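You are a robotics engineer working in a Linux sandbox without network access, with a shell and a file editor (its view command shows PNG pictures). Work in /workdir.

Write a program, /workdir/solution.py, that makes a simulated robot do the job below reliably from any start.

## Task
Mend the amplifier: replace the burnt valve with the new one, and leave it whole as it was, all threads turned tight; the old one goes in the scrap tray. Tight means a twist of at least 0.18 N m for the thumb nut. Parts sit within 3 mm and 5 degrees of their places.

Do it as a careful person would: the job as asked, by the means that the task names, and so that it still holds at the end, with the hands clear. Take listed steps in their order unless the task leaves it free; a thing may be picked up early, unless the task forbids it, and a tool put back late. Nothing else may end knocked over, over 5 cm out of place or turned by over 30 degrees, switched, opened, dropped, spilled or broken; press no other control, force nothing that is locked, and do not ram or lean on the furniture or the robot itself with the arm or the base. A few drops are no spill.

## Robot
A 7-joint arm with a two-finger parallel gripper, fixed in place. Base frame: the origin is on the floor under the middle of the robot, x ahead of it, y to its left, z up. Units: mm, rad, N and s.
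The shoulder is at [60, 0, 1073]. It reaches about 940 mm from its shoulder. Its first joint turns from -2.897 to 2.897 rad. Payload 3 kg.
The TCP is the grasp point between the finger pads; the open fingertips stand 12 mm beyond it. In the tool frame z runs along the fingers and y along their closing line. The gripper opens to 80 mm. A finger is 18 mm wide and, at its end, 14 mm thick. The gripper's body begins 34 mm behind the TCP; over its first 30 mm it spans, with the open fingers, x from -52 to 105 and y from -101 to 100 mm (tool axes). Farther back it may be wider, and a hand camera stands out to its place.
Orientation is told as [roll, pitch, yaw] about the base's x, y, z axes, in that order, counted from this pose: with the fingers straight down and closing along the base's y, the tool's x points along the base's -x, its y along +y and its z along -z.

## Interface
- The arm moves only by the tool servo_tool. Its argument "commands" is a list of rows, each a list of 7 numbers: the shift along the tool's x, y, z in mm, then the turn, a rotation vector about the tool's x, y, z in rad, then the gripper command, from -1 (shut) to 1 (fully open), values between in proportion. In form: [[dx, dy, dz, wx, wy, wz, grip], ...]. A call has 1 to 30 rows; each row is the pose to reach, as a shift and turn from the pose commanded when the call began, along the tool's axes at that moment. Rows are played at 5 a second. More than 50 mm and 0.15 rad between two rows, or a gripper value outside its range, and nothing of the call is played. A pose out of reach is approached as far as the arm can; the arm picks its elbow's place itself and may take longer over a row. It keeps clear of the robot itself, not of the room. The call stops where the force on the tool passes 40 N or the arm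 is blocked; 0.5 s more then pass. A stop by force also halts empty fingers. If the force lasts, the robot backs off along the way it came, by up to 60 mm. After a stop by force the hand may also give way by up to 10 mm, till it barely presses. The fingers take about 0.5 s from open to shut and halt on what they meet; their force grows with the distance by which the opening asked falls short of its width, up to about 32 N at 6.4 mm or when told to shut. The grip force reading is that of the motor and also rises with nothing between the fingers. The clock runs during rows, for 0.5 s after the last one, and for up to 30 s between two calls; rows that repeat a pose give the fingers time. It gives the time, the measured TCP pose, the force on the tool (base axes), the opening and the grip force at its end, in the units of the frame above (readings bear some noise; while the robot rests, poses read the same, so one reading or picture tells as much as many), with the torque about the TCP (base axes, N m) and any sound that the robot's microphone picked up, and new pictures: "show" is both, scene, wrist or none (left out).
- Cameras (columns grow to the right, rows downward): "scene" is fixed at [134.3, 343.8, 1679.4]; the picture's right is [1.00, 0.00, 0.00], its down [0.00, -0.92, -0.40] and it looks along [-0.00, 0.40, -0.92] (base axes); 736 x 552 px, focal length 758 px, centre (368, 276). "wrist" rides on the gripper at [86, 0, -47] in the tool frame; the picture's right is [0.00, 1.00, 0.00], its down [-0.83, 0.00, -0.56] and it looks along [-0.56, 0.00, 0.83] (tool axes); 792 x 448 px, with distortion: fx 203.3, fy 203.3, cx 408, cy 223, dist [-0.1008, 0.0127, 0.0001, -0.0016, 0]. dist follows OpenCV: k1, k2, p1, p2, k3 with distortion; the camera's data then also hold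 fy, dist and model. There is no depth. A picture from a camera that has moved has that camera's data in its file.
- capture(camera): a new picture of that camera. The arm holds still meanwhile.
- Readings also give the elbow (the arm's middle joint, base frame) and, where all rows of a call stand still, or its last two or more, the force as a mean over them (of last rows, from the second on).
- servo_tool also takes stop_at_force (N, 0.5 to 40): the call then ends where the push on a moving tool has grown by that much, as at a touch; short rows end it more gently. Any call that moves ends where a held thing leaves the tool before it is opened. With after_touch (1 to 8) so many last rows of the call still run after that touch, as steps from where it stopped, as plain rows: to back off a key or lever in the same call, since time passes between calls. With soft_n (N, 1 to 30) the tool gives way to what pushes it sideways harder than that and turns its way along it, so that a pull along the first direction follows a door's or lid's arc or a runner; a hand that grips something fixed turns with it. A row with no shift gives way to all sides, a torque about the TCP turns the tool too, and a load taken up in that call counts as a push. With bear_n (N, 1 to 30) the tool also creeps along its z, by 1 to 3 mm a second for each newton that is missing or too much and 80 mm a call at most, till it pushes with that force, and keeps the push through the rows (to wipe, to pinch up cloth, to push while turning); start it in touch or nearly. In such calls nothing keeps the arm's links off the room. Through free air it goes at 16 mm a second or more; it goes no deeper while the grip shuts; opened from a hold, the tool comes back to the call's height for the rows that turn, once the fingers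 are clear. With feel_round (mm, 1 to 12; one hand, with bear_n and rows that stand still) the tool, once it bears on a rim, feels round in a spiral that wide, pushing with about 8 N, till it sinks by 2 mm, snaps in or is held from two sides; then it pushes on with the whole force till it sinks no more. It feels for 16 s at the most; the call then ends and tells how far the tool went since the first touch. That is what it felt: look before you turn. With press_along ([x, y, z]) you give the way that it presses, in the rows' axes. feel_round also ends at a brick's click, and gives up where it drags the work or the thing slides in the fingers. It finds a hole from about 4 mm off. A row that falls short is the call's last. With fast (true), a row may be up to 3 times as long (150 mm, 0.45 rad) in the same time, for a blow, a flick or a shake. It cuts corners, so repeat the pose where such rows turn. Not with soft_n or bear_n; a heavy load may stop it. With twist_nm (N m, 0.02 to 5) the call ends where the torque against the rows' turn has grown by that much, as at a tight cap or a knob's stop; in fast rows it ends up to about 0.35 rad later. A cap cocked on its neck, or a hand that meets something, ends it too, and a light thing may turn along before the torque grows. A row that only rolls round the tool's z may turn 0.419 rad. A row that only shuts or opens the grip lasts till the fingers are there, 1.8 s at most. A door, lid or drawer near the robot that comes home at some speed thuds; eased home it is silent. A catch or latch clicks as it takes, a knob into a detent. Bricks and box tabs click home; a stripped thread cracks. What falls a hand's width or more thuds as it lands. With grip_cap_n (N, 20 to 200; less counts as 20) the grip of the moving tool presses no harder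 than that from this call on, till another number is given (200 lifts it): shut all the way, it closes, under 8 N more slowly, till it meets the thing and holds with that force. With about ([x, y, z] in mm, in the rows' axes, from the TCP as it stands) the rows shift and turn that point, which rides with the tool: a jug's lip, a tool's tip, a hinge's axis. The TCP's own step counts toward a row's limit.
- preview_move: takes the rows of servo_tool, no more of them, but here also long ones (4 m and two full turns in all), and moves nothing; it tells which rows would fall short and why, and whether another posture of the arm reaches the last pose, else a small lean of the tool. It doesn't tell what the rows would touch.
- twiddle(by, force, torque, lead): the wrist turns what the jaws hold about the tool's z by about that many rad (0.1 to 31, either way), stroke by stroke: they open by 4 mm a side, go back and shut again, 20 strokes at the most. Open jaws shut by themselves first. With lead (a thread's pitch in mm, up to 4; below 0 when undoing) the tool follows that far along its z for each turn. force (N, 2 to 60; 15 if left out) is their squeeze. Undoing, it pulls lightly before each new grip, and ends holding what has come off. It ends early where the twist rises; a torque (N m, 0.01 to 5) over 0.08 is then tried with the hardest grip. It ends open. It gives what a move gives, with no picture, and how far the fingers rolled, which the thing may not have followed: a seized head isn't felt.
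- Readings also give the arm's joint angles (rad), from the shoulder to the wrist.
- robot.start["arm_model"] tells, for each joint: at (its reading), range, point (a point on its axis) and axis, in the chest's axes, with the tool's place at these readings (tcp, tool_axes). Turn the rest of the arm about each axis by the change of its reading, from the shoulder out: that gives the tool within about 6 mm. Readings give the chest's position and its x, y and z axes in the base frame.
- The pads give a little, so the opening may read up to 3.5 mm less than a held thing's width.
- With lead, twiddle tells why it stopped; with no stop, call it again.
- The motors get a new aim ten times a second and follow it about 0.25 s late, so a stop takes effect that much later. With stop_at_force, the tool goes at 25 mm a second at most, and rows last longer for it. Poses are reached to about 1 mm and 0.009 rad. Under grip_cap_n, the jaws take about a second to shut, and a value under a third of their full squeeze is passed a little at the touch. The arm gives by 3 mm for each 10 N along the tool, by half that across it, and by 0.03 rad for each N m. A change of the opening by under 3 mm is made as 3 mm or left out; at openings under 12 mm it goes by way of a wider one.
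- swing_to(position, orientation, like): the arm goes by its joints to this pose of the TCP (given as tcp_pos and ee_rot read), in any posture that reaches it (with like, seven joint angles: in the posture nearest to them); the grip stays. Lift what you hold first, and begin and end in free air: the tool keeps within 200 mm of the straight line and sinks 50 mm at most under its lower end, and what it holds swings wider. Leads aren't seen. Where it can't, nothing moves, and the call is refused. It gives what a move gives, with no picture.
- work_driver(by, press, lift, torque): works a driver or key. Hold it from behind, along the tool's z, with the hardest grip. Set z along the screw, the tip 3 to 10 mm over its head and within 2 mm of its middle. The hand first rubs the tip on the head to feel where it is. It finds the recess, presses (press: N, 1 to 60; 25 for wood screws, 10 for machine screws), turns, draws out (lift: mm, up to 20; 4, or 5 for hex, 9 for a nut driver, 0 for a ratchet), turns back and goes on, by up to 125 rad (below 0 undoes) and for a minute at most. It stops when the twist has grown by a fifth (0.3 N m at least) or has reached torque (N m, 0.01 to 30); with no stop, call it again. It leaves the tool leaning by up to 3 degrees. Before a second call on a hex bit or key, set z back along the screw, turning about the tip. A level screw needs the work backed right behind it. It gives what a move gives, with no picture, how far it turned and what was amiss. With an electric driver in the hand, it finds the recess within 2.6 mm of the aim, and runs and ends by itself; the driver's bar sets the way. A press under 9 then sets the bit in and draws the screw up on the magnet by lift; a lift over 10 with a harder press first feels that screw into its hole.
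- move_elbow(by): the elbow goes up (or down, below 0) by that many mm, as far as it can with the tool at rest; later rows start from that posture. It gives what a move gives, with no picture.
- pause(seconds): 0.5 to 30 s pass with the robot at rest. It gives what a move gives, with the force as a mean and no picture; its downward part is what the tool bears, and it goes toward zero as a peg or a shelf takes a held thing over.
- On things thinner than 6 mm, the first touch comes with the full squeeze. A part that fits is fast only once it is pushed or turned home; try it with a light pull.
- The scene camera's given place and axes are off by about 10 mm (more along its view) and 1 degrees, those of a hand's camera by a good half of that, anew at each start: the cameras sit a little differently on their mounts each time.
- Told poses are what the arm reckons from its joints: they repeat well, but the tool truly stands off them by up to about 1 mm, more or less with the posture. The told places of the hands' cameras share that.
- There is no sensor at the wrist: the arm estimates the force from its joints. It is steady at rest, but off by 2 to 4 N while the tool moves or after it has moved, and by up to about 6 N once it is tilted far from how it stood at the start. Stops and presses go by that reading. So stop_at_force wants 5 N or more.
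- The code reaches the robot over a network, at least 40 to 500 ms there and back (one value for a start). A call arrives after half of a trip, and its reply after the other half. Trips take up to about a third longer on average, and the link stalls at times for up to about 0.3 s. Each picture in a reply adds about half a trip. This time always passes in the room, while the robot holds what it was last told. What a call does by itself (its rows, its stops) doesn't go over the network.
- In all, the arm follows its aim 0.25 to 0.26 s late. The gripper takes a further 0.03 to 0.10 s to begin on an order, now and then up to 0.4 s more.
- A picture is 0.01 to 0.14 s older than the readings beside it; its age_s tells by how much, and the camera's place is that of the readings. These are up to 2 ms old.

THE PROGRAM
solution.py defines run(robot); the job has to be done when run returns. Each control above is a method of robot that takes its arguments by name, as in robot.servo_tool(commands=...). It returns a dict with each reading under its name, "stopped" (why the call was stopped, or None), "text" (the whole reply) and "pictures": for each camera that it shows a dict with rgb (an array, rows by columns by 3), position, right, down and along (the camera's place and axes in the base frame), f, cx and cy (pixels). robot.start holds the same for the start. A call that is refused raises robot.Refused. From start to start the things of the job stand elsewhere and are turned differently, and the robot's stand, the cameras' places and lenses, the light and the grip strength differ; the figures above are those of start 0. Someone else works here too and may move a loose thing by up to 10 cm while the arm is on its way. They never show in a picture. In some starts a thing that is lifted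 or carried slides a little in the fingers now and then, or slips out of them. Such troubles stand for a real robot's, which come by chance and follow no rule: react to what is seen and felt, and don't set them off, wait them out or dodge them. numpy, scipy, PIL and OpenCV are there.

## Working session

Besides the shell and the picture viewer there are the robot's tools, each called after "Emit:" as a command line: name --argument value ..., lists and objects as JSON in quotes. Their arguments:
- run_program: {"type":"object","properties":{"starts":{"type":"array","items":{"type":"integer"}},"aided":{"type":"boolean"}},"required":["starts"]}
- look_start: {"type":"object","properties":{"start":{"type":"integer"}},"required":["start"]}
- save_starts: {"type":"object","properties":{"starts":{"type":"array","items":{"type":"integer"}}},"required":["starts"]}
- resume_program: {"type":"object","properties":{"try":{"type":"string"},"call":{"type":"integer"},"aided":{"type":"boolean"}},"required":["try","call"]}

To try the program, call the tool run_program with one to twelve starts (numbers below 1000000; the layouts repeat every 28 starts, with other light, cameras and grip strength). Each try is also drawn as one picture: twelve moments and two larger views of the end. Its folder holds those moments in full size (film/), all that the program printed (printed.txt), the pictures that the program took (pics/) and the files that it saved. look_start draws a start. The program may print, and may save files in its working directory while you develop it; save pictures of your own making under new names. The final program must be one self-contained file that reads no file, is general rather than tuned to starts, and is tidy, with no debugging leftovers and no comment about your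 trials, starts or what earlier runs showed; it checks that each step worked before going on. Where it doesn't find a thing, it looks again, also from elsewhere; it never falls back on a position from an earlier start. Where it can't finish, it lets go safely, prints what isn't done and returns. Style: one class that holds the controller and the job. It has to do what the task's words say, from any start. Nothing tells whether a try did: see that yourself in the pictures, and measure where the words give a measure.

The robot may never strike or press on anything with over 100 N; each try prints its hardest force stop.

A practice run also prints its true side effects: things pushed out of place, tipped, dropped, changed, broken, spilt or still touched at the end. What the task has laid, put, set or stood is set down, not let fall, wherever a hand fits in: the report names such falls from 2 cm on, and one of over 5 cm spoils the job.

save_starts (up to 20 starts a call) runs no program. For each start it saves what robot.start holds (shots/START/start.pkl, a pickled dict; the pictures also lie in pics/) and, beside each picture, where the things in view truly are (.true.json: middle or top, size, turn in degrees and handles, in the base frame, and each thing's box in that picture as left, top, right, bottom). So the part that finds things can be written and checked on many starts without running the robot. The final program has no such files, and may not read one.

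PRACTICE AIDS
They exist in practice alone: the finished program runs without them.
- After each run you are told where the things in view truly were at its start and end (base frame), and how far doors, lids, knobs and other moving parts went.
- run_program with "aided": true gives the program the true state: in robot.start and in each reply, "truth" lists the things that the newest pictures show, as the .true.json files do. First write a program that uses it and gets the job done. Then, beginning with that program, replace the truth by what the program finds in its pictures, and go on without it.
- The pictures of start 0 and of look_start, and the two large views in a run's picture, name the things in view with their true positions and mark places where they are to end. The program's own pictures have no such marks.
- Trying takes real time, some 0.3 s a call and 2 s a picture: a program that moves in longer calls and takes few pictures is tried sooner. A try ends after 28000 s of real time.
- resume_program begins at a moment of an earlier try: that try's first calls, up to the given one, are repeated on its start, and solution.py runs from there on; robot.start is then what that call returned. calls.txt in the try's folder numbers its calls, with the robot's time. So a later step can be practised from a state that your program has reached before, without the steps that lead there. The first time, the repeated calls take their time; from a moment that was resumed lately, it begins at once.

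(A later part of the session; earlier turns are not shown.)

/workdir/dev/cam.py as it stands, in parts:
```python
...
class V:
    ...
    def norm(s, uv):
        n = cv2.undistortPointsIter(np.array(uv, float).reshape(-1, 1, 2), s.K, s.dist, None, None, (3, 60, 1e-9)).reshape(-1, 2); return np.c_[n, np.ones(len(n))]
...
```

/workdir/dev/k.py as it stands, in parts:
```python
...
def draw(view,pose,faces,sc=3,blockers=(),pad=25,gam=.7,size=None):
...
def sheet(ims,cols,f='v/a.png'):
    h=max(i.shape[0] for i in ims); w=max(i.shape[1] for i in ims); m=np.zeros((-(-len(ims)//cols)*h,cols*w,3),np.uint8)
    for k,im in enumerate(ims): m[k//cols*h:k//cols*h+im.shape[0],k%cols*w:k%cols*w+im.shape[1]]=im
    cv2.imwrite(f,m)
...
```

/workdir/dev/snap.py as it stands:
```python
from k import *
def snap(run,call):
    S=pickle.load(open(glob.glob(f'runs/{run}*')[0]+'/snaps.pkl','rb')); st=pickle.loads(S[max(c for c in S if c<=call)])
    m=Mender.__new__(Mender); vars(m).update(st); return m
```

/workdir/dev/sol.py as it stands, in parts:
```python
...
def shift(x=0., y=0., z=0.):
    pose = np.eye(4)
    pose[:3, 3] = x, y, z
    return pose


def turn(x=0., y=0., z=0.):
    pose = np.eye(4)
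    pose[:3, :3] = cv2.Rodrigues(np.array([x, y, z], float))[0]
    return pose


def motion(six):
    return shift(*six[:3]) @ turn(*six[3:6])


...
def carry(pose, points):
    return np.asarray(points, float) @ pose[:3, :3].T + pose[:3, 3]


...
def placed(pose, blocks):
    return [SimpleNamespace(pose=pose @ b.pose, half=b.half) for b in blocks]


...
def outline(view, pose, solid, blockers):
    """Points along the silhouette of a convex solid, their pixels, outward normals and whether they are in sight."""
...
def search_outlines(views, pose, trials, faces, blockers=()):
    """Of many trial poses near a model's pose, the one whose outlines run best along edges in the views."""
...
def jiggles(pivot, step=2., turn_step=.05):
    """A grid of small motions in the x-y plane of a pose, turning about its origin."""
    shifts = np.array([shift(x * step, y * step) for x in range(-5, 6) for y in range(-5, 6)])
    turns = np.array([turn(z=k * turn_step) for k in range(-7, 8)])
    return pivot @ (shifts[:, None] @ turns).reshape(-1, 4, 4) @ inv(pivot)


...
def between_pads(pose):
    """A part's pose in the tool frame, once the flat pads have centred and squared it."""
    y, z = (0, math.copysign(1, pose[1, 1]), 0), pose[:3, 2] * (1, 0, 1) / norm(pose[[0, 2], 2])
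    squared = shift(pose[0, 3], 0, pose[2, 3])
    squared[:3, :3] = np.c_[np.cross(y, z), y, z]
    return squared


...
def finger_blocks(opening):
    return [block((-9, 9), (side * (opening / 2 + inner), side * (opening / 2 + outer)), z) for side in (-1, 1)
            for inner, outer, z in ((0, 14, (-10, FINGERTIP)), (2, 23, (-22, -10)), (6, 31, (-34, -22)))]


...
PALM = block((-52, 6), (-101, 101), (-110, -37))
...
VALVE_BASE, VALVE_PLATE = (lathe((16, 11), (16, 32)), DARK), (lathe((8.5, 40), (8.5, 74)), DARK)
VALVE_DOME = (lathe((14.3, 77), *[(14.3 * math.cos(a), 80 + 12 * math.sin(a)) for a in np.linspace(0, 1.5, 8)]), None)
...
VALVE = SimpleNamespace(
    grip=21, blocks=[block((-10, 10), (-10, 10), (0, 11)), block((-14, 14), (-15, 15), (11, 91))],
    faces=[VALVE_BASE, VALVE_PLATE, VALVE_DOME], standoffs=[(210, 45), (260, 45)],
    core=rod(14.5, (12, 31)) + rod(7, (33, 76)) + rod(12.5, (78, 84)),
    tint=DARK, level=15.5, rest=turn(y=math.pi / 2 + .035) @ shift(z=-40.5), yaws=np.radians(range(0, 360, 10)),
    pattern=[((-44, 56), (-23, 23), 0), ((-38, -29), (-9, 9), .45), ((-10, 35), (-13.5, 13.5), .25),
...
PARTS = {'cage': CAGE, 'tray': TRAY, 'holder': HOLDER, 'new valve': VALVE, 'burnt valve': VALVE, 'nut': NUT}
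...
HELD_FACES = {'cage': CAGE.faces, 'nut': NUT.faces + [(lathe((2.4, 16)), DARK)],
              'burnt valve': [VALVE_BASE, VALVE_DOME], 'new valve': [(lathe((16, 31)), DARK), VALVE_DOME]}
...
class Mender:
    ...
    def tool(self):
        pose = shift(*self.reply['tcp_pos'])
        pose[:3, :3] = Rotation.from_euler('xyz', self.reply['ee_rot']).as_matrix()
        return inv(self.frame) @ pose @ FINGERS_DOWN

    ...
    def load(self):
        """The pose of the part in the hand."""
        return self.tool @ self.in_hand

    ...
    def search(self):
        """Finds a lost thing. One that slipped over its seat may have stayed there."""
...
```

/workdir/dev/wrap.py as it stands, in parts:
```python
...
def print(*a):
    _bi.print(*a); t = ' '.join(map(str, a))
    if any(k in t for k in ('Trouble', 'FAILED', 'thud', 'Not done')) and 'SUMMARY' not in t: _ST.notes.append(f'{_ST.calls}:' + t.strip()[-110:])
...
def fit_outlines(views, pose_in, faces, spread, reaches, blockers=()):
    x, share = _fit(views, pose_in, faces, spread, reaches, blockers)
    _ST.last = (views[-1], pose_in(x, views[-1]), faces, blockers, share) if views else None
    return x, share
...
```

View /workdir/v/a.png

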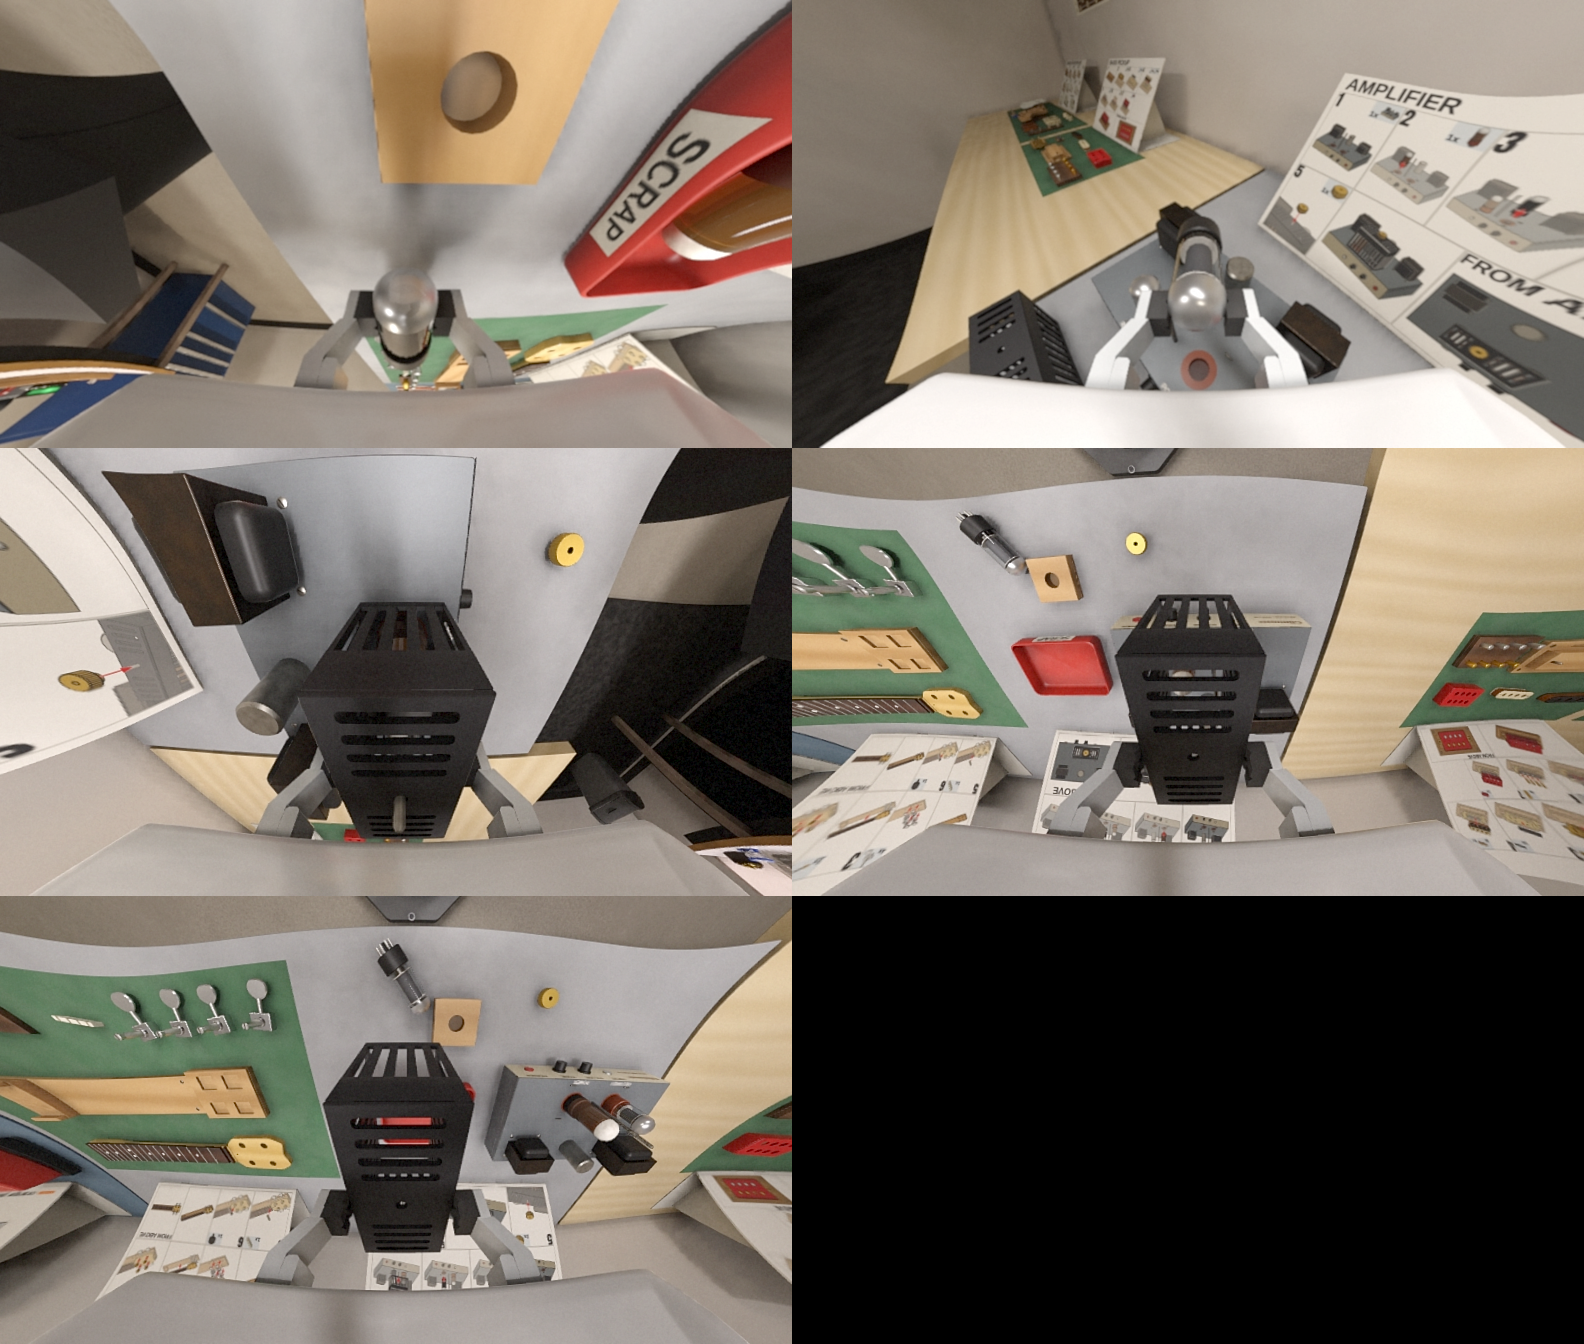

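```bash
cd /workdir && grep -v '^$' runs/065_start80/printed.txt | cut -c1-200 | awk '$1>=222 && $1<=300 || /Trouble/' | head -70; cat > /tmp/a.py <<'E'
import sys; sys.path.insert(0,'dev')
from snap import *
P=load('065_start80')
ps=[p for p in P if 262<p.call<300]
for p in ps: print(p.call,p.stack[-3:],p.truth.get('thumb nut'))
m=snap('065_start80',300)
for k,v in m.where.items(): print(k,v[:3,3],v[:3,2],v[:3,0])
print(m.shoulder)
sheet([(255*(p.v.rgb[...,::-1]/255)**.7).astype(np.uint8) for p in ps[:4]],2)
E
python /tmp/a.py
```

```text
   225 confirm nut share 0.99 err [0.4,-0.1,0.2] tilt 0 vs 0.0
   230 feel False at [14.9,-133.1,16.7] goal [15.3,-134.0,16.6] F [-1.2, -0.1, -0.6]
Trouble: the nut slipped out of the fingers.
234 t643 > recover []
236 t648 > survey []
   240 spot tray [256.1,47.8,0.1] err [0.9,1.0,0.7] tilt None vs 0.0
   240 spot holder [219.9,-98.0,-0.1] err [-0.0,0.2,0.5] tilt 0 vs 0.0
   240 spot nut [25.0,-134.5,3.6] err [0.0,-0.1,0.6] tilt 37 vs 37.2
240 t654 > take_nut []
240 t654 > locate ['nut']
   246 spot nut [23.0,-133.4,3.6] err [-0.5,-0.1,0.6] tilt 37 vs 37.2
   251 confirm nut share 1.00 err [-0.5,-0.2,0.7] tilt 37 vs 37.2
   254 feel False at [27.4,-128.4,16.3] goal [27.7,-128.9,16.7] F [1.4, 0.4, -0.8]
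260 t693 > park []
Trouble: the nut slipped out of the fingers.
261 t700 > recover []
263 t705 > survey []
   267 spot tray [256.0,47.8,0.0] err [0.8,1.1,0.6] tilt None vs 0.0
   267 spot holder [219.8,-98.1,-0.1] err [-0.2,0.2,0.5] tilt 0 vs 0.0
   267 spot nut [3.0,-109.7,12.4] err [0.2,0.1,0.0] tilt 90 vs 90.0
267 t712 > take_nut []
267 t712 > locate ['nut']
   274 spot nut [3.4,-110.7,12.5] err [0.5,-0.3,0.1] tilt 90 vs 90.0
Trouble: the fingers have no room round the nut.
274 t735 > recover []
276 t742 > survey []
   280 spot tray [256.4,47.9,0.1] err [1.2,1.1,0.7] tilt None vs 0.0
   280 spot holder [220.3,-97.8,-0.1] err [0.3,0.4,0.5] tilt 0 vs 0.0
   280 spot nut [3.6,-109.8,12.4] err [0.7,0.1,-0.0] tilt 90 vs 90.0
280 t749 > take_nut []
280 t749 > locate ['nut']
   287 spot nut [3.5,-110.8,12.5] err [0.5,-0.3,0.1] tilt 90 vs 90.0
Trouble: the fingers have no room round the nut.
287 t769 > recover []
289 t776 > survey []
   293 spot tray [256.1,47.7,0.1] err [0.9,0.9,0.7] tilt None vs 0.0
   293 spot holder [220.0,-98.0,-0.0] err [0.1,0.3,0.6] tilt 0 vs 0.0
   293 spot nut [3.1,-109.8,12.4] err [0.2,0.1,-0.0] tilt 90 vs 90.0
293 t782 > take_nut []
293 t782 > locate ['nut']
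   300 spot nut [3.6,-110.9,12.4] err [0.7,-0.3,0.0] tilt 90 vs 90.0
Trouble: the fingers have no room round the nut.
300 t805 > recover []
Trouble: the fingers have no room round the nut.
Trouble: the fingers have no room round the nut.
Trouble: the fingers have no room round the nut.
Trouble: the fingers have no room round the nut.
Trouble: the fingers have no room round the nut.
Trouble: the fingers have no room round the nut.
Trouble: the fingers have no room round the nut.
Trouble: the fingers have no room round the nut.
SUMMARY ['234:Trouble: the nut slipped out of the fingers.', '261:Trouble: the nut slipped out of the fingers.', '274:Trouble: the fingers have no room round the nut.', '287:Trouble: the fingers have 
265 ['look_round', '<genexpr>', 'look_from'] {'name': 'thumb nut', 'centre': [345.0, 515.0, 753.0], 'size': [25.0, 25.0, 16.0], 'yaw': -175.0, 'tilt': 90, 'foot_top_z': [736.0, 770.0], 'call': 265}
267 ['look_round', '<genexpr>', 'look_from'] {'name': 'thumb nut', 'centre': [345.0, 515.0, 753.0], 'size': [25.0, 25.0, 16.0], 'yaw': -175.0, 'tilt': 90, 'foot_top_z': [736.0, 770.0], 'call': 267}
270 ['look_round', '<genexpr>', 'look_from'] {'name': 'thumb nut', 'centre': [345.0, 515.0, 753.0], 'size': [25.0, 25.0, 16.0], 'yaw': -175.0, 'tilt': 90, 'foot_top_z': [736.0, 770.0], 'call': 270}
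274 ['look_round', '<genexpr>', 'look_from'] {'name': 'thumb nut', 'centre': [345.0, 515.0, 753.0], 'size': [25.0, 25.0, 16.0], 'yaw': -175.0, 'tilt': 90, 'foot_top_z': [736.0, 770.0], 'call': 274}
278 ['look_round', '<genexpr>', 'look_from'] {'name': 'thumb nut', 'centre': [345.0, 515.0, 753.0], 'size': [25.0, 25.0, 16.0], 'yaw': -175.0, 'tilt': 90, 'foot_top_z': [736.0, 770.0], 'call': 278}
280 ['look_round', '<genexpr>', 'look_from'] {'name': 'thumb nut', 'centre': [345.0, 515.0, 753.0], 'size': [25.0, 25.0, 16.0], 'yaw': -175.0, 'tilt': 90, 'foot_top_z': [736.0, 770.0], 'call': 280}
283 ['look_round', '<genexpr>', 'look_from'] {'name': 'thumb nut', 'centre': [345.0, 515.0, 753.0], 'size': [25.0, 25.0, 16.0], 'yaw': -175.0, 'tilt': 90, 'foot_top_z': [736.0, 770.0], 'call': 283}
287 ['look_round', '<genexpr>', 'look_from'] {'name': 'thumb nut', 'centre': [345.0, 515.0, 753.0], 'size': [25.0, 25.0, 16.0], 'yaw': -175.0, 'tilt': 90, 'foot_top_z': [736.0, 770.0], 'call': 287}
291 ['look_round', '<genexpr>', 'look_from'] {'name': 'thumb nut', 'centre': [345.0, 515.0, 753.0], 'size': [25.0, 25.0, 16.0], 'yaw': -175.0, 'tilt': 90, 'foot_top_z': [736.0, 770.0], 'call': 291}
293 ['look_round', '<genexpr>', 'look_from'] {'name': 'thumb nut', 'centre': [345.0, 515.0, 753.0], 'size': [25.0, 25.0, 16.0], 'yaw': -175.0, 'tilt': 90, 'foot_top_z': [736.0, 770.0], 'call': 293}
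296 ['look_round', '<genexpr>', 'look_from'] {'name': 'thumb nut', 'centre': [345.0, 515.0, 753.0], 'size': [25.0, 25.0, 16.0], 'yaw': -175.0, 'tilt': 90, 'foot_top_z': [736.0, 770.0], 'call': 296}
tray [256.1   47.65   0.12] [0. 0. 1.] [ 1. -0. -0.]
holder [220.05 -97.95  -0.05] [0. 0. 1.] [ 1.  0. -0.]
burnt valve [220.89  48.26  17.94] [ 1.   -0.01  0.02] [ 0.02 -0.   -1.  ]
new valve [36.55 -0.69 46.48] [0. 0. 1.] [0.03 1.   0.  ]
cage [ 0.86  0.39 57.58] [-0.   -0.01  1.  ] [ 1.   -0.01  0.  ]
nut [   3.63 -110.85   12.45] [-1.   -0.04 -0.  ] [ 0. -0. -1.]
[ 509.52 -396.75  332.4 ]
```

View /workdir/v/a.png

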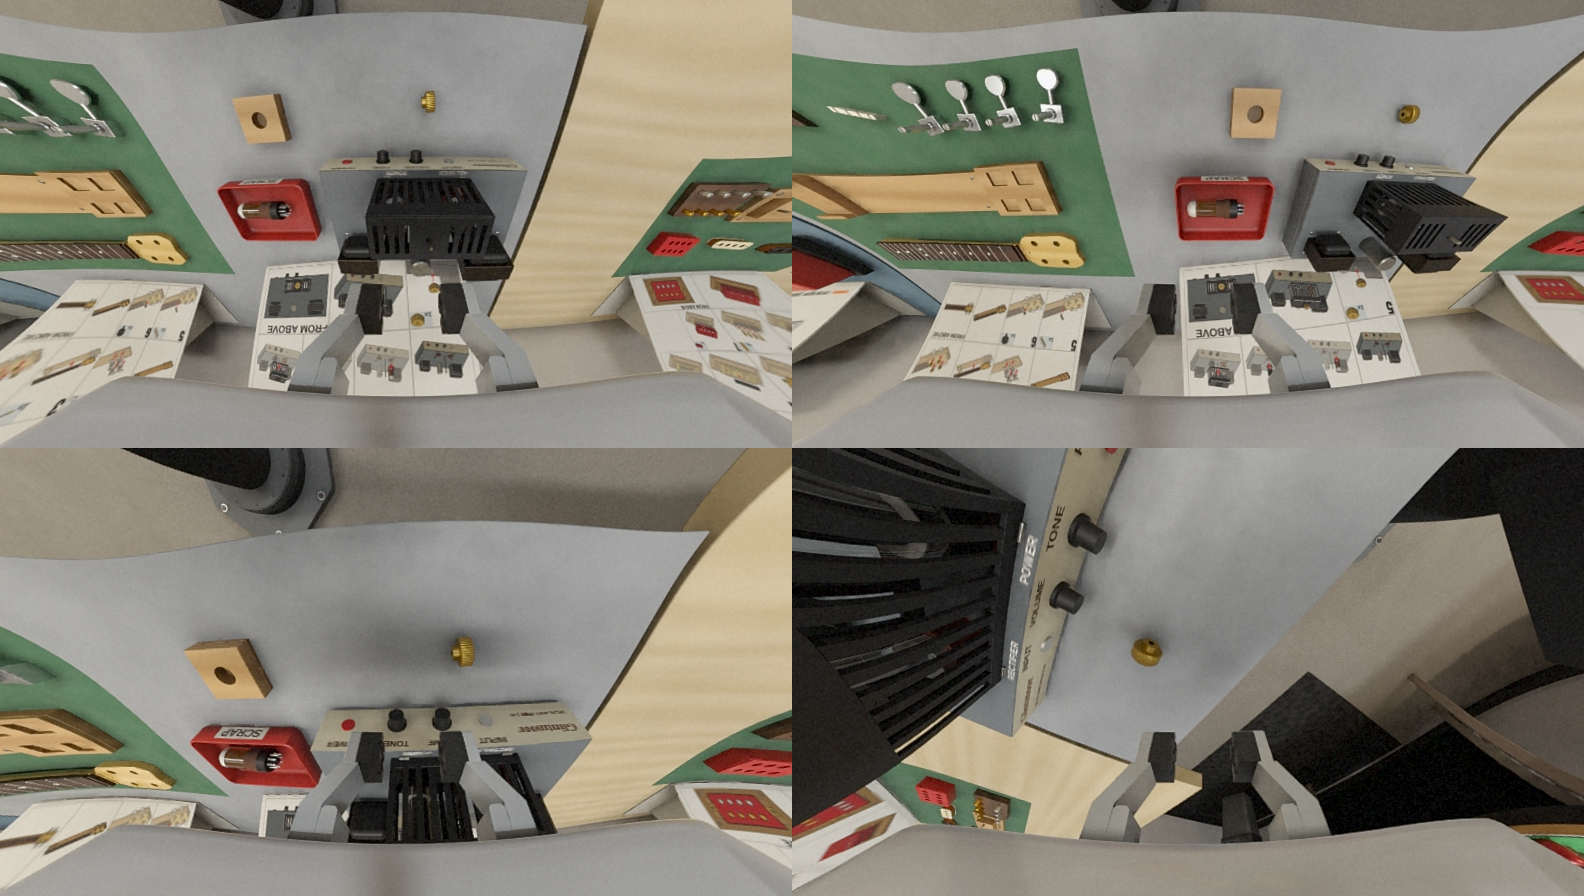

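```bash
cd /workdir && cat > /tmp/s.py <<'E'
import glob,re
for d in sorted(glob.glob('runs/0*')):
    try: L=[l.rstrip() for l in open(d+'/printed.txt') if l.strip()]
    except: continue
    if not L or 'find_amplifier' not in L[0]: continue
    step=''
    for i,l in enumerate(L):
        m=re.match(r'(\d+) t(\d+) > (\w+)',l)
        if m and m.group(3) not in('locate','survey'): step=l
        if 'slipped' in l and 'SUMMARY' not in l:
            print(d[5:],'|',step[:30],'|',l[9:25],'|',L[i-1][-60:] if '!' in L[i-1] else '', '|', L[i+1][:14])
        m=re.search(r'measure_load (.*) share (\S+) moved \[(.*?)\] \[(.*?)\]',l)
        if m:
            a=eval(m.group(3)); b=eval(m.group(4))
            if max(map(abs,a))>3.5 or max(map(abs,b))>3 or float(m.group(2))<.65: print('      slide',d[5:],l.strip()[:150])
E
python /tmp/s.py; ls runs | wc -l; grep -l find_amplifier runs/*/printed.txt | wc -l
```

```text
      slide 018_start0 31 measure_load nut share 0.45 moved [-2.7,0.2,0.7] [-0.1,-0.0,0.0] w 25.2 err [-1.7,3.1,-1.8] tilt 0 vs 0.1
      slide 018_start0 43 measure_load nut share 0.82 moved [-5.4,-0.3,5.2] [0.0,5.2,0.0] w 24.8 err [7.3,-9.1,-5.6] tilt 0 vs 5.2
      slide 020_start0 119 measure_load new valve share 0.50 moved [-3.2,0.8,1.6] [0.0,-2.0,1.1] w 27.3 err [1.3,4.8,-3.0] tilt 91 vs 93.9
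      slide 020_start0 124 measure_load new valve share 0.82 moved [5.8,0.5,-3.6] [0.0,3.5,0.9] w 26.9 err [0.4,1.0,1.0] tilt 3 vs 3.9
      slide 020_start5 86 measure_load burnt valve share 0.89 moved [1.5,-0.3,-0.6] [-0.1,3.1,-1.5] w 27.0 err [0.6,1.0,1.8] tilt 0 vs 3.4
023_start29 | 110 t364 > shift_valve [] | he new valve sli | ed pose is now the measured one [] [309.5, 362.8, 790.5] 0.0 | 118 t391 > rec
      slide 023_start29 163 measure_load new valve share 0.89 moved [-0.7,0.0,0.2] [0.0,3.1,0.0] w 26.9 err [0.5,-1.8,-2.5] tilt 92 vs 88.9
      slide 023_start29 245 measure_load nut share 0.57 moved [-0.4,0.0,-0.2] [0.0,-0.1,0.0] w 24.8 err [0.9,-1.2,-1.2] tilt 0 vs 0.3
      slide 023_start37 226 measure_load nut share 0.62 moved [0.0,0.0,0.1] [0.0,-0.0,0.0] w 25.4 err [0.3,-0.8,-0.5] tilt 0 vs 0.4
023_start41 | 37 t252 > park [] | he nut slipped o | w the measured one ['heard: thud'] [183.4, 519.0, 918.0] 0.0 | 40 t260 > reco
023_start41 | 133 t413 > shift_valve [] | he new valve sli | ed pose is now the measured one [] [170.5, 451.3, 814.8] 0.0 | 146 t449 > rec
      slide 023_start41 259 measure_load nut share 0.38 moved [1.2,0.0,2.1] [0.0,-0.9,0.0] w 25.2 err [1.3,-1.5,-5.0] tilt 179 vs 1.6
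      slide 023_start45 46 measure_load nut share 0.53 moved [1.7,0.0,1.5] [0.0,-2.4,0.0] w 24.6 err [1.7,-1.0,0.4] tilt 0 vs 2.0
      slide 023_start50 153 measure_load new valve share 0.96 moved [-2.8,0.0,0.6] [0.0,5.2,0.0] w 26.8 err [-0.1,0.3,-1.9] tilt 5 vs 5.6
023_start50 | 219 t621 > start_nut [] | he nut slipped o | d pose is now the measured one [] [389.5, -115.9, 790.4] 0.0 | 220 t622 > rec
      slide 023_start50 244 measure_load nut share 0.62 moved [-4.4,0.0,4.1] [0.0,7.6,0.0] w 16.0 err [-2.7,2.9,-4.5] tilt 91 vs 7.4
      slide 023_start50 373 measure_load nut share 0.70 moved [-1.1,0.0,-0.1] [0.0,4.3,0.0] w 15.8 err [-2.1,2.0,-3.8] tilt 90 vs 11.4
      slide 023_start52 218 measure_load nut share 0.61 moved [2.0,0.0,-0.9] [0.0,0.3,0.0] w 24.6 err [1.7,-0.9,0.5] tilt 0 vs 0.4
023_start55 | 230 t547 > start_nut [] | he nut slipped o | w the measured one ['heard: thud'] [341.9, 319.1, 958.2] 0.0 | 231 t549 > rec
      slide 031_start29 230 measure_load nut share 0.51 moved [-0.2,0.0,0.2] [0.0,-0.9,0.0] w 24.8 err [0.5,-0.6,-2.5] tilt 1 vs 0.9
      slide 031_start40 201 measure_load new valve share 0.91 moved [-5.0,0.0,0.8] [0.0,5.2,0.0] w 26.7 err [-0.5,-0.3,-2.1] tilt 3 vs 5.3
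      slide 031_start41 256 measure_load nut share 0.57 moved [0.2,0.0,-2.0] [0.0,-0.8,0.0] w 24.7 err [-0.1,-1.0,-0.9] tilt 0 vs 0.8
      slide 031_start45 201 measure_load cage share 0.62 moved [-0.1,0.0,-0.5] [0.0,-0.3,0.0] w 53.9 err [0.1,0.9,-0.4] tilt 0 vs 0.3
      slide 031_start45 236 measure_load nut share 0.51 moved [-0.1,0.0,-0.2] [0.0,-1.1,0.0] w 24.6 err [-0.7,0.4,-0.7] tilt 0 vs 1.1
      slide 031_start47 128 measure_load new valve share 0.75 moved [0.7,0.0,-0.4] [0.0,3.5,0.0] w 26.9 err [0.0,-0.2,-3.4] tilt 92 vs 88.6
      slide 031_start47 134 measure_load new valve share 0.92 moved [-1.9,0.0,2.0] [0.0,3.6,0.0] w 26.8 err [0.6,2.3,-1.5] tilt 1 vs 3.5
      slide 031_start50 221 measure_load nut share 0.58 moved [2.6,0.0,-1.0] [0.0,0.2,0.0] w 24.9 err [2.0,-1.3,-2.1] tilt 0 vs 0.5
      slide 031_start51 256 measure_load nut share 0.56 moved [2.4,0.0,-0.5] [0.0,-0.8,0.0] w 24.6 err [1.4,-0.6,-0.4] tilt 0 vs 0.9
      slide 031_start55 105 measure_load burnt valve share 0.71 moved [1.6,0.0,-0.0] [0.0,-3.3,0.0] w 26.8 err [1.4,-0.3,3.8] tilt 78 vs 84.8
      slide 031_start55 231 measure_load nut share 0.63 moved [0.5,0.0,-0.1] [0.0,-0.5,0.0] w 24.8 err [0.9,-0.1,-0.7] tilt 0 vs 1.0
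033_start59 | 196 t518 > fit_cage [] | the cage slipped | ow the measured one ['heard: thud'] [74.6, 563.4, 972.7] 0.0 | 198 t521 > rec
      slide 033_start60 212 measure_load nut share 0.52 moved [1.2,0.0,-0.4] [0.0,-1.1,0.0] w 24.4 err [1.6,-1.4,1.1] tilt 0 vs 1.1
      slide 033_start62 126 measure_load new valve share 0.41 moved [4.1,0.0,2.6] [0.0,-0.2,0.0] w 26.8 err [-1.6,0.8,3.0] tilt 0 vs 0.2
033_start62 | 176 t501 > fit_cage [] | the cage slipped | ed pose is now the measured one [] [214.6, 349.8, 931.9] 0.0 | 178 t503 > rec
033_start64 | 41 t251 > park [] | the nut slipped  |  the measured one ['heard: thud'] [412.2, 452.5, 1008.5] 0.0 | 44 t265 > reco
      slide 043_start57 167 measure_load new valve share 1.00 moved [0.0,0.0,-0.8] [0.0,3.5,0.0] w 26.9 err [1.5,-0.6,0.8] tilt 4 vs 3.5
      slide 043_start57 244 measure_load nut share 0.50 moved [-0.0,0.0,0.2] [0.0,-0.8,0.0] w 25.0 err [-0.2,0.2,0.0] tilt 0 vs 0.9
043_start67 | 59 t298 > take_cage [] | the cage slipped |  pose is now the measured one [] [172.8, 683.7, 1005.9] 49.6 | 73 t319 > reco
      slide 043_start70 160 measure_load new valve share 0.99 moved [0.3,0.0,-0.6] [0.0,3.4,0.0] w 26.6 err [0.9,0.1,0.1] tilt 4 vs 3.1
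      slide 055_start78 231 measure_load nut share 0.54 moved [2.6,0.0,-1.6] [0.0,-1.5,0.0] w 25.4 err [2.0,-0.4,1.6] tilt 0 vs 1.5
055_start79 | 139 t484 > take_valve [] | the new valve sl | ed pose is now the measured one [] [555.1, 67.3, 787.4] 20.7 | 156 t529 > rec
      slide 055_start79 175 measure_load new valve share 0.33 moved [1.9,0.0,7.7] [0.0,14.5,0.0] w 27.9 err [-0.6,0.5,6.9] tilt 68 vs 77.5
      slide 055_start79 181 measure_load new valve share 0.84 moved [-0.2,0.0,5.6] [0.0,8.6,0.0] w 26.5 err [0.3,0.3,0.0] tilt 9 vs 8.7
065_start80 | 212 t605 > take_nut [] | the nut slipped  | d pose is now the measured one [] [322.0, 494.6, 787.5] 21.0 | 234 t643 > rec
065_start80 | 260 t693 > park [] | the nut slipped  | d pose is now the measured one [] [326.7, 481.8, 902.2] 19.0 | 261 t700 > rec
065_start82 | 62 t353 > park [] | the nut slipped  |  pose is now the measured one [] [485.6, -181.6, 769.4] 20.4 | 66 t363 > reco
      slide 065_start82 175 measure_load new valve share 0.54 moved [-7.7,0.0,5.9] [0.0,-1.0,0.0] w 26.9 err [23.3,-22.9,-22.4] tilt 72 vs 1.0
      slide 065_start83 238 measure_load nut share 0.56 moved [-0.1,0.0,0.1] [0.0,-0.4,0.0] w 24.8 err [-0.7,-0.1,-0.3] tilt 0 vs 0.1
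      slide 065_start85 249 measure_load nut share 0.52 moved [2.3,0.0,-1.8] [0.0,-1.4,0.0] w 25.2 err [2.5,-0.7,2.4] tilt 0 vs 1.6
065_start87 | 86 t311 > park [] | the cage slipped | w the measured one ['heard: thud'] [90.7, 576.6, 886.0] 50.6 | 89 t331 > sear
      slide 065_start89 234 measure_load nut share 0.59 moved [2.0,0.0,-1.9] [0.0,-1.1,0.0] w 24.8 err [1.0,-1.4,1.2] tilt 0 vs 1.0
065_start96 | 177 t528 > take_cage [] | the cage slipped |  pose is now the measured one [] [174.7, -407.4, 846.9] 50.0 | 197 t555 > rec
135
74
```

```bash
cd /workdir && cat > dev/held.py <<'E'
"collect held-part pictures with true in-hand poses"
from k import *
TN={'nut':('thumb nut',8),'cage':('valve cage',46),'new valve':('new valve',45.5),'burnt valve':('burnt valve',45.5)}
out=[]
for d in sorted(glob.glob('runs/0*')):
    n=d[5:]
    if int(n[:3])<31: continue
    try: P=load(n)
    except Exception as e: continue
    for p in P:
        if p.held and p.held!='nut' and (p.stack[-1]=='measure_load' or n=='065_start87') and TN[p.held][0] in p.truth:
            p.run=n; p.v.hand=placed(p.v.eye@p.tool,finger_blocks(p.width)+[PALM]); p.v.rgb=p.v.rgb.astype(np.uint8); del p.view
            out.append(p)
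pickle.dump(out,open('dev/held.pkl','wb')); print(len(out))
E
python dev/held.py; cat > /tmp/a.py <<'E'
import sys; sys.path.insert(0,'dev')
from k import *
H=pickle.load(open('dev/held.pkl','rb'))
TN={'nut':('thumb nut',8),'cage':('valve cage',46),'new valve':('new valve',45.5),'burnt valve':('burnt valve',45.5)}
def err(p,h):
    t=p.truth[TN[p.held][0]]; L=p.tool@h
    return p.tool[:3,:3].T@(carry(L,[0,0,TN[p.held][1]])-carry(inv(p.frame),t['centre'])), math.degrees(math.acos(min(1,L[2,2])))-t['tilt']
def measure(p,swings):
    view=SimpleNamespace(**{**vars(p.v),'rgb':p.v.rgb.astype(np.float32)}); faces,core=HELD_FACES[p.held],PARTS[p.held].core
    def fit(guess,reaches):
        x,share=fit_outlines([view],lambda x,v:v.eye@p.tool@motion(x)@guess,faces,[3,1,3,.01,.05,.02],reaches,core)
        return between_pads(motion(x)@guess),share
    res=[fit(p.in_hand,(10,6,3,2,2))]
    for s in swings:
        g=p.tool@s@p.in_hand
        trials=jiggles(p.tool@turn(x=math.pi/2),1.5)@g
        res.append(fit(inv(p.tool)@search_outlines([view],g,trials,faces,core),(4,3,2)))
    return res
import random
sel=[p for p in H if (p.run,p.call) in (('065_start82',175),('055_start79',175),('065_start87',82),('065_start87',86))]+random.Random(0).sample(H,25)
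for p in sel:
    sw=[shift(z=z) for z in (0,12,24)] if p.held=='cage' else [turn(y=a) for a in (-.5,0,.5,1,1.5)]
    t=time.time(); r=measure(p,sw)
    print(p.run,p.call,p.held,p.stack[-2],' | '.join(f"{s:.2f} {norm(err(p,h)[0]):.0f} {err(p,h)[1]:.0f}" for h,s in r),f'{time.time()-t:.1f}')
E
python /tmp/a.py
```

```text
332
055_start79 175 new valve lift_valve 0.33 17 21 | 0.40 31 50 | 0.51 7 10 | 0.41 14 10 | 0.39 16 -14 | 0.23 21 -58 0.3
065_start82 175 new valve fit_valve 0.54 40 -71 | 0.58 53 -34 | 0.53 46 -55 | 0.59 23 -42 | 0.41 27 -31 | 0.26 14 12 0.3
065_start87 82 cage <genexpr> 0.37 22 1 | 0.46 25 1 | 0.87 1 1 | 0.87 1 1 0.1
065_start87 86 cage <genexpr> 0.39 22 0 | 0.47 24 1 | 0.94 1 0 | 0.94 1 0 0.1
055_start73 198 cage take_cage 0.90 1 0 | 0.88 1 0 | 0.80 1 0 | 0.33 16 5 0.1
055_start75 189 cage fit_cage 0.96 1 0 | 0.96 1 0 | 0.95 1 0 | 0.25 18 4 0.1
031_start41 179 new valve fit_valve 0.99 2 0 | 0.71 8 5 | 0.99 2 0 | 0.47 22 37 | 0.47 22 37 | 0.22 21 104 0.3
043_start67 71 cage take_cage 0.89 1 0 | 0.89 1 0 | 0.33 9 2 | 0.20 24 4 0.1
065_start82 116 burnt valve scrap_valve 0.93 1 -1 | 0.49 12 5 | 0.93 1 -1 | 0.76 26 45 | 0.76 26 45 | 0.29 25 82 0.3
065_start80 191 cage take_cage 0.85 1 0 | 0.85 1 0 | 0.37 12 3 | 0.29 15 3 0.1
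055_start74 189 cage fit_cage 0.86 3 0 | 0.86 3 0 | 0.35 10 2 | 0.24 17 2 0.1
043_start72 193 cage fit_cage 0.81 1 0 | 0.82 1 0 | 0.39 13 3 | 0.30 15 7 0.1
065_start80 106 burnt valve pull_valve 1.00 1 -1 | 0.64 8 5 | 1.00 1 -1 | 1.00 13 22 | 0.75 26 46 | 0.34 28 81 0.3
055_start56 83 cage take_cage 0.80 1 0 | 0.80 1 0 | 0.32 12 3 | 0.26 16 3 0.1
065_start89 198 cage fit_cage 0.89 1 0 | 0.89 1 0 | 0.52 2 0 | 0.20 19 3 0.1
039_start62 177 cage go 0.84 1 0 | 0.72 1 1 | 0.45 11 1 | 0.27 25 3 0.1
065_start81 202 cage fit_cage 0.94 1 0 | 0.95 1 0 | 0.44 6 0 | 0.33 17 4 0.1
033_start58 203 cage fit_cage 0.86 0 0 | 0.86 0 0 | 0.68 1 1 | 0.23 25 3 0.1
043_start71 157 new valve lift_valve 0.88 1 0 | 0.42 10 10 | 0.88 1 0 | 0.44 11 -9 | 0.39 20 -49 | 0.23 27 -87 0.2
031_start51 65 cage take_cage 0.89 2 0 | 0.89 2 0 | 0.43 14 3 | 0.38 14 3 0.1
065_start96 99 burnt valve pull_valve 0.97 2 -0 | 0.47 13 5 | 0.97 2 -0 | 0.79 20 31 | 0.72 26 41 | 0.28 37 108 0.2
043_start66 140 new valve fit_valve 0.99 2 -1 | 0.49 6 5 | 0.99 2 -1 | 0.36 6 10 | 0.78 27 48 | 0.42 39 102 0.2
065_start85 80 cage take_cage 0.91 1 0 | 0.91 1 0 | 0.29 11 0 | 0.19 30 0 0.1
065_start93 100 burnt valve pull_valve 0.98 1 -1 | 0.49 5 9 | 0.98 1 -1 | 0.85 12 21 | 0.74 25 45 | 0.18 38 105 0.2
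033_start59 134 new valve lift_valve 0.97 2 0 | 0.59 11 8 | 0.97 2 0 | 0.94 16 -31 | 0.52 10 -64 | 0.53 10 -65 0.3
043_start76 108 burnt valve pull_valve 0.98 1 0 | 0.57 11 5 | 0.98 1 0 | 0.81 7 12 | 0.70 24 45 | 0.32 35 108 0.2
031_start51 104 burnt valve scrap_valve 0.93 1 -0 | 0.50 4 8 | 0.93 1 -0 | 0.79 21 -36 | 0.78 21 -37 | 0.26 28 -60 0.2
031_start47 177 cage take_cage 0.96 2 0 | 0.96 2 0 | 0.39 13 0 | 0.21 20 3 0.1
053_start67 168 new valve fit_valve 0.99 1 -1 | 0.37 3 5 | 0.99 1 -1 | 0.38 6 6 | 0.18 27 59 | 0.25 27 103 0.2
```

```bash
cd /workdir && cat > /tmp/a.py <<'E'
import sys; sys.path.insert(0,'dev')
from k import *
H=pickle.load(open('dev/held.pkl','rb'))
ims=[]
def truepose(p):
    t=p.truth['new valve']; c=carry(inv(p.tool)@inv(p.frame),t['centre']); best=None
    for a in np.arange(-.6,1.8,.005):
        h=turn(y=a)@p.in_hand; tilt=math.degrees(math.acos(min(1,(p.tool@h)[2,2])))
        d=c-carry(h,[0,0,45.5]); e=abs(tilt-t['tilt'])+.2*norm(d)
        if best is None or e<best[0]: best=(e,a,d,shift(d[0],0,d[2])@h)
    return best
for p in H:
    if (p.run,p.call) in (('065_start82',175),('055_start79',175),('065_start82',169),('055_start79',181)):
        e,a,d,h=truepose(p); print(p.run,p.call,a,d,carry(inv(h),[0,0,0]))
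        v=SimpleNamespace(**{**vars(p.v),'rgb':p.v.rgb.astype(np.float32)})
        ims.append(draw(v,v.eye@p.tool@h,VALVE.faces+HELD_FACES['new valve'],blockers=VALVE.core,size=500))
sheet(ims,4)
E
python /tmp/a.py
```

```text
055_start79 175 0.42000000000000093 [ 2.12  0.04 12.42] [-13.94   0.    64.35]
055_start79 181 0.1550000000000007 [-0.42 -0.28  5.26] [-14.42   0.    63.87]
065_start82 169 5.551115123125783e-16 [-0.2  -0.31 -0.55] [-1.12  0.   63.22]
065_start82 175 1.2550000000000017 [ 4.71  1.31 19.96] [-8.09  0.   81.87]
```

View /workdir/v/a.png

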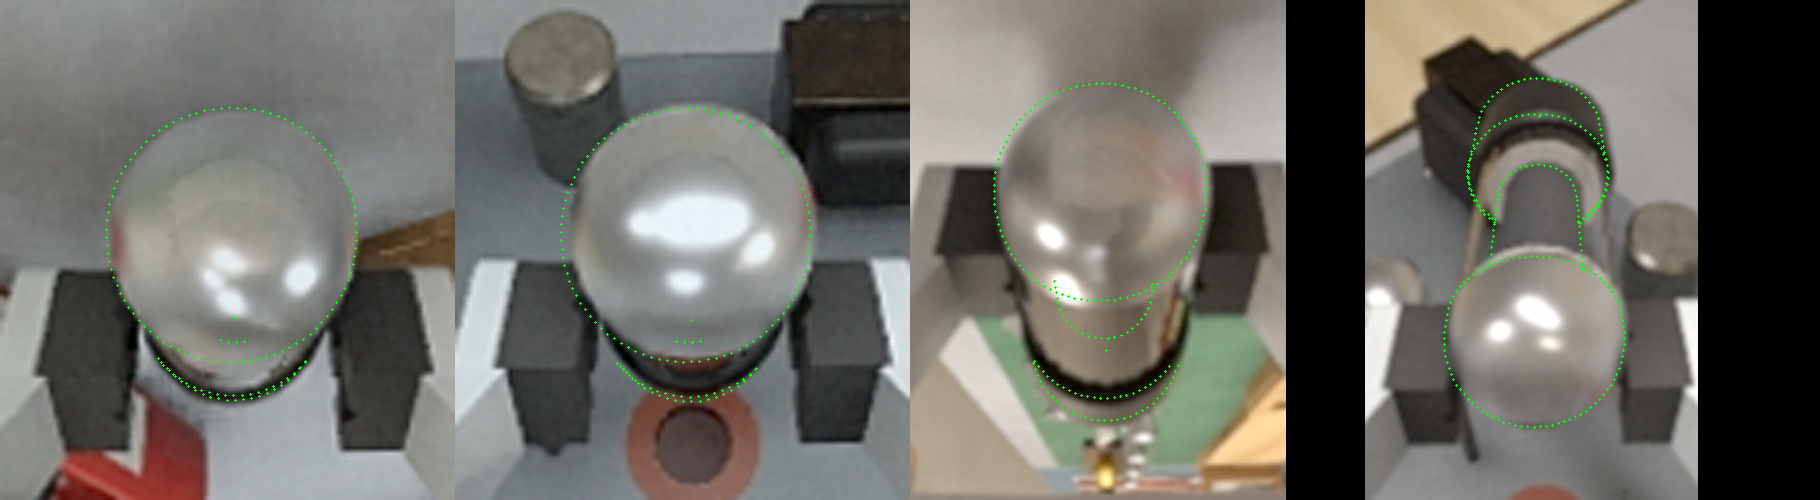

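```bash
cd /workdir && cat > dev/t_held.py <<'E'
from k import *
H=pickle.load(open('dev/held.pkl','rb'))
TN={'nut':('thumb nut',8),'cage':('valve cage',46),'new valve':('new valve',45.5),'burnt valve':('burnt valve',45.5)}
def err(p,h):
    t=p.truth[TN[p.held][0]]; L=p.tool@h
    return norm(carry(L,[0,0,TN[p.held][1]])-carry(inv(p.frame),t['centre'])), math.degrees(math.acos(min(1,L[2,2])))-t['tilt']
def measure(p):
    view=SimpleNamespace(**{**vars(p.v),'rgb':p.v.rgb.astype(np.float32)}); core=PARTS[p.held].core
    def fit(guess,faces,reaches):
        x,share=fit_outlines([view],lambda x,v:v.eye@p.tool@motion(x)@guess,faces,[3,1,3,.01,.05,.02],reaches,core)
        pose=between_pads(motion(x)@guess)
        n=sum(outline(view,view.eye@p.tool@pose,s,core)[3].sum() for s,_ in faces)
        return pose,share,n
    def seek(s,faces):
        g=p.tool@s@p.in_hand
        return fit(inv(p.tool)@search_outlines([view],g,jiggles(p.tool@turn(x=math.pi/2),1.5)@g,faces,core),faces,(4,3,2))
    F=HELD_FACES[p.held]
    a,b=fit(p.in_hand,F,(10,6,3,2,2)),seek(np.eye(4),F)
    near=b if b[1]>a[1]+.02 else a
    if p.held=='cage': far=[seek(shift(z=z),F) for z in (12,24)]
    else: far=[seek(turn(y=a)@shift(x,0,z),F if a<.6 else VALVE.faces) for a in (0,.45,.9,1.35) for x in (0,-14) for z in (0,12)]
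    return near,max(far,key=lambda r:(r[1]-.5)*r[2])
for p in H:
    n,f=measure(p); en,ef=err(p,n[0]),err(p,f[0])
    sn,sf=(n[1]-.5)*n[2],(f[1]-.5)*f[2]
    if n[1]<.75 or sf>sn+2 or en[0]>5: print(p.run,p.call,p.held,p.stack[-2],f"near {n[1]:.2f} {n[2]} {sn:.0f} err {en[0]:.0f} {en[1]:.0f} | far {f[1]:.2f} {f[2]} {sf:.0f} err {ef[0]:.0f} {ef[1]:.0f}")
E
time python dev/t_held.py
```

```text
031_start45 201 cage take_cage near 0.62 300 36 err 1 0 | far 0.30 298 -61 err 19 1
031_start45 204 cage fit_cage near 0.72 300 67 err 1 0 | far 0.39 300 -34 err 14 4
031_start50 151 new valve fit_valve near 0.90 174 70 err 2 0 | far 0.92 174 73 err 2 0
031_start55 105 burnt valve scrap_valve near 0.71 146 31 err 4 7 | far 0.80 135 41 err 2 -1
033_start59 110 burnt valve scrap_valve near 0.76 139 36 err 2 -0 | far 0.79 139 40 err 2 0
043_start57 161 new valve lift_valve near 0.87 146 54 err 1 0 | far 0.89 146 57 err 1 0
043_start76 191 cage fit_cage near 0.90 300 119 err 1 0 | far 0.90 300 121 err 1 0
055_start75 183 cage take_cage near 0.73 259 59 err 1 0 | far 0.30 300 -60 err 20 4
055_start75 186 cage fit_cage near 0.70 261 53 err 1 0 | far 0.29 300 -63 err 21 4
055_start79 175 new valve lift_valve near 0.51 122 1 err 7 10 | far 0.89 118 46 err 1 1
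065_start82 175 new valve fit_valve near 0.54 121 5 err 40 -71 | far 0.78 104 29 err 24 -42
065_start87 82 cage <genexpr> near 0.46 261 -11 err 25 1 | far 0.87 290 106 err 1 1
065_start87 86 cage <genexpr> near 0.47 260 -9 err 24 1 | far 0.94 290 128 err 1 0
065_start97 211 cage take_cage near 0.69 300 58 err 1 0 | far 0.34 289 -46 err 11 2
065_start97 214 cage fit_cage near 0.67 300 50 err 1 0 | far 0.34 288 -47 err 11 3
real	3m12.255s
user	2m58.809s
sys	0m13.589s
```

```bash
cd /workdir && cat > /tmp/a.py <<'E'
import sys; sys.path.insert(0,'dev')
from k import *
H=pickle.load(open('dev/held.pkl','rb'))
p=[p for p in H if (p.run,p.call)==('065_start82',175)][0]
view=SimpleNamespace(**{**vars(p.v),'rgb':p.v.rgb.astype(np.float32)}); core=VALVE.core
true=shift(4.71,0,19.96)@turn(y=1.255)@p.in_hand
def fit(guess,faces,reaches):
    x,share=fit_outlines([view],lambda x,v:v.eye@p.tool@motion(x)@guess,faces,[3,1,3,.01,.05,.02],reaches,core)
    pose=between_pads(motion(x)@guess)
    n=sum(outline(view,view.eye@p.tool@pose,s,core)[3].sum() for s,_ in faces)
    return pose,share,n
RIM=HELD_FACES['new valve'][0]
ims=[]
for name,F in dict(full=VALVE.faces,held=HELD_FACES['new valve'],rp=[RIM,VALVE_PLATE,VALVE_DOME],plate=[VALVE_PLATE,VALVE_DOME],base=[VALVE_BASE,VALVE_DOME],dome=[VALVE_DOME]).items():
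    r=[]
    for a in (-.9,-.6,-.3,-.15,0,.15,.3):
        d=carry(true,[0,0,80]); g=shift(*d)@turn(y=a)@shift(*-d)@true
        pose,s,n=fit(g,F,(4,3,2)); r.append(f'{s:.2f} {n} {(s-.5)*n:.0f}')
        if a==0: ims.append(draw(view,view.eye@p.tool@pose,F,blockers=core,size=500))
    print(name,' | '.join(r))
sheet(ims,6)
E
python /tmp/a.py
```

```text
full 0.68 113 20 | 0.64 131 18 | 0.54 165 7 | 0.47 185 -5 | 0.56 196 12 | 0.39 202 -23 | 0.23 220 -59
held 0.69 113 21 | 0.60 121 12 | 0.58 144 12 | 0.51 145 2 | 0.55 143 7 | 0.46 140 -6 | 0.37 138 -18
rp 0.69 113 21 | 0.63 130 17 | 0.49 170 -1 | 0.40 180 -17 | 0.56 185 11 | 0.40 191 -19 | 0.27 198 -45
plate 0.73 94 22 | 0.74 101 24 | 0.56 118 7 | 0.54 126 5 | 0.63 133 17 | 0.66 134 21 | 0.28 150 -32
base 0.68 113 20 | 0.59 121 10 | 0.63 143 18 | 0.56 151 8 | 0.53 153 5 | 0.45 153 -7 | 0.21 155 -44
dome 0.73 94 22 | 0.73 94 22 | 0.72 94 21 | 0.63 93 12 | 0.60 91 9 | 0.59 89 8 | 0.39 86 -9
```

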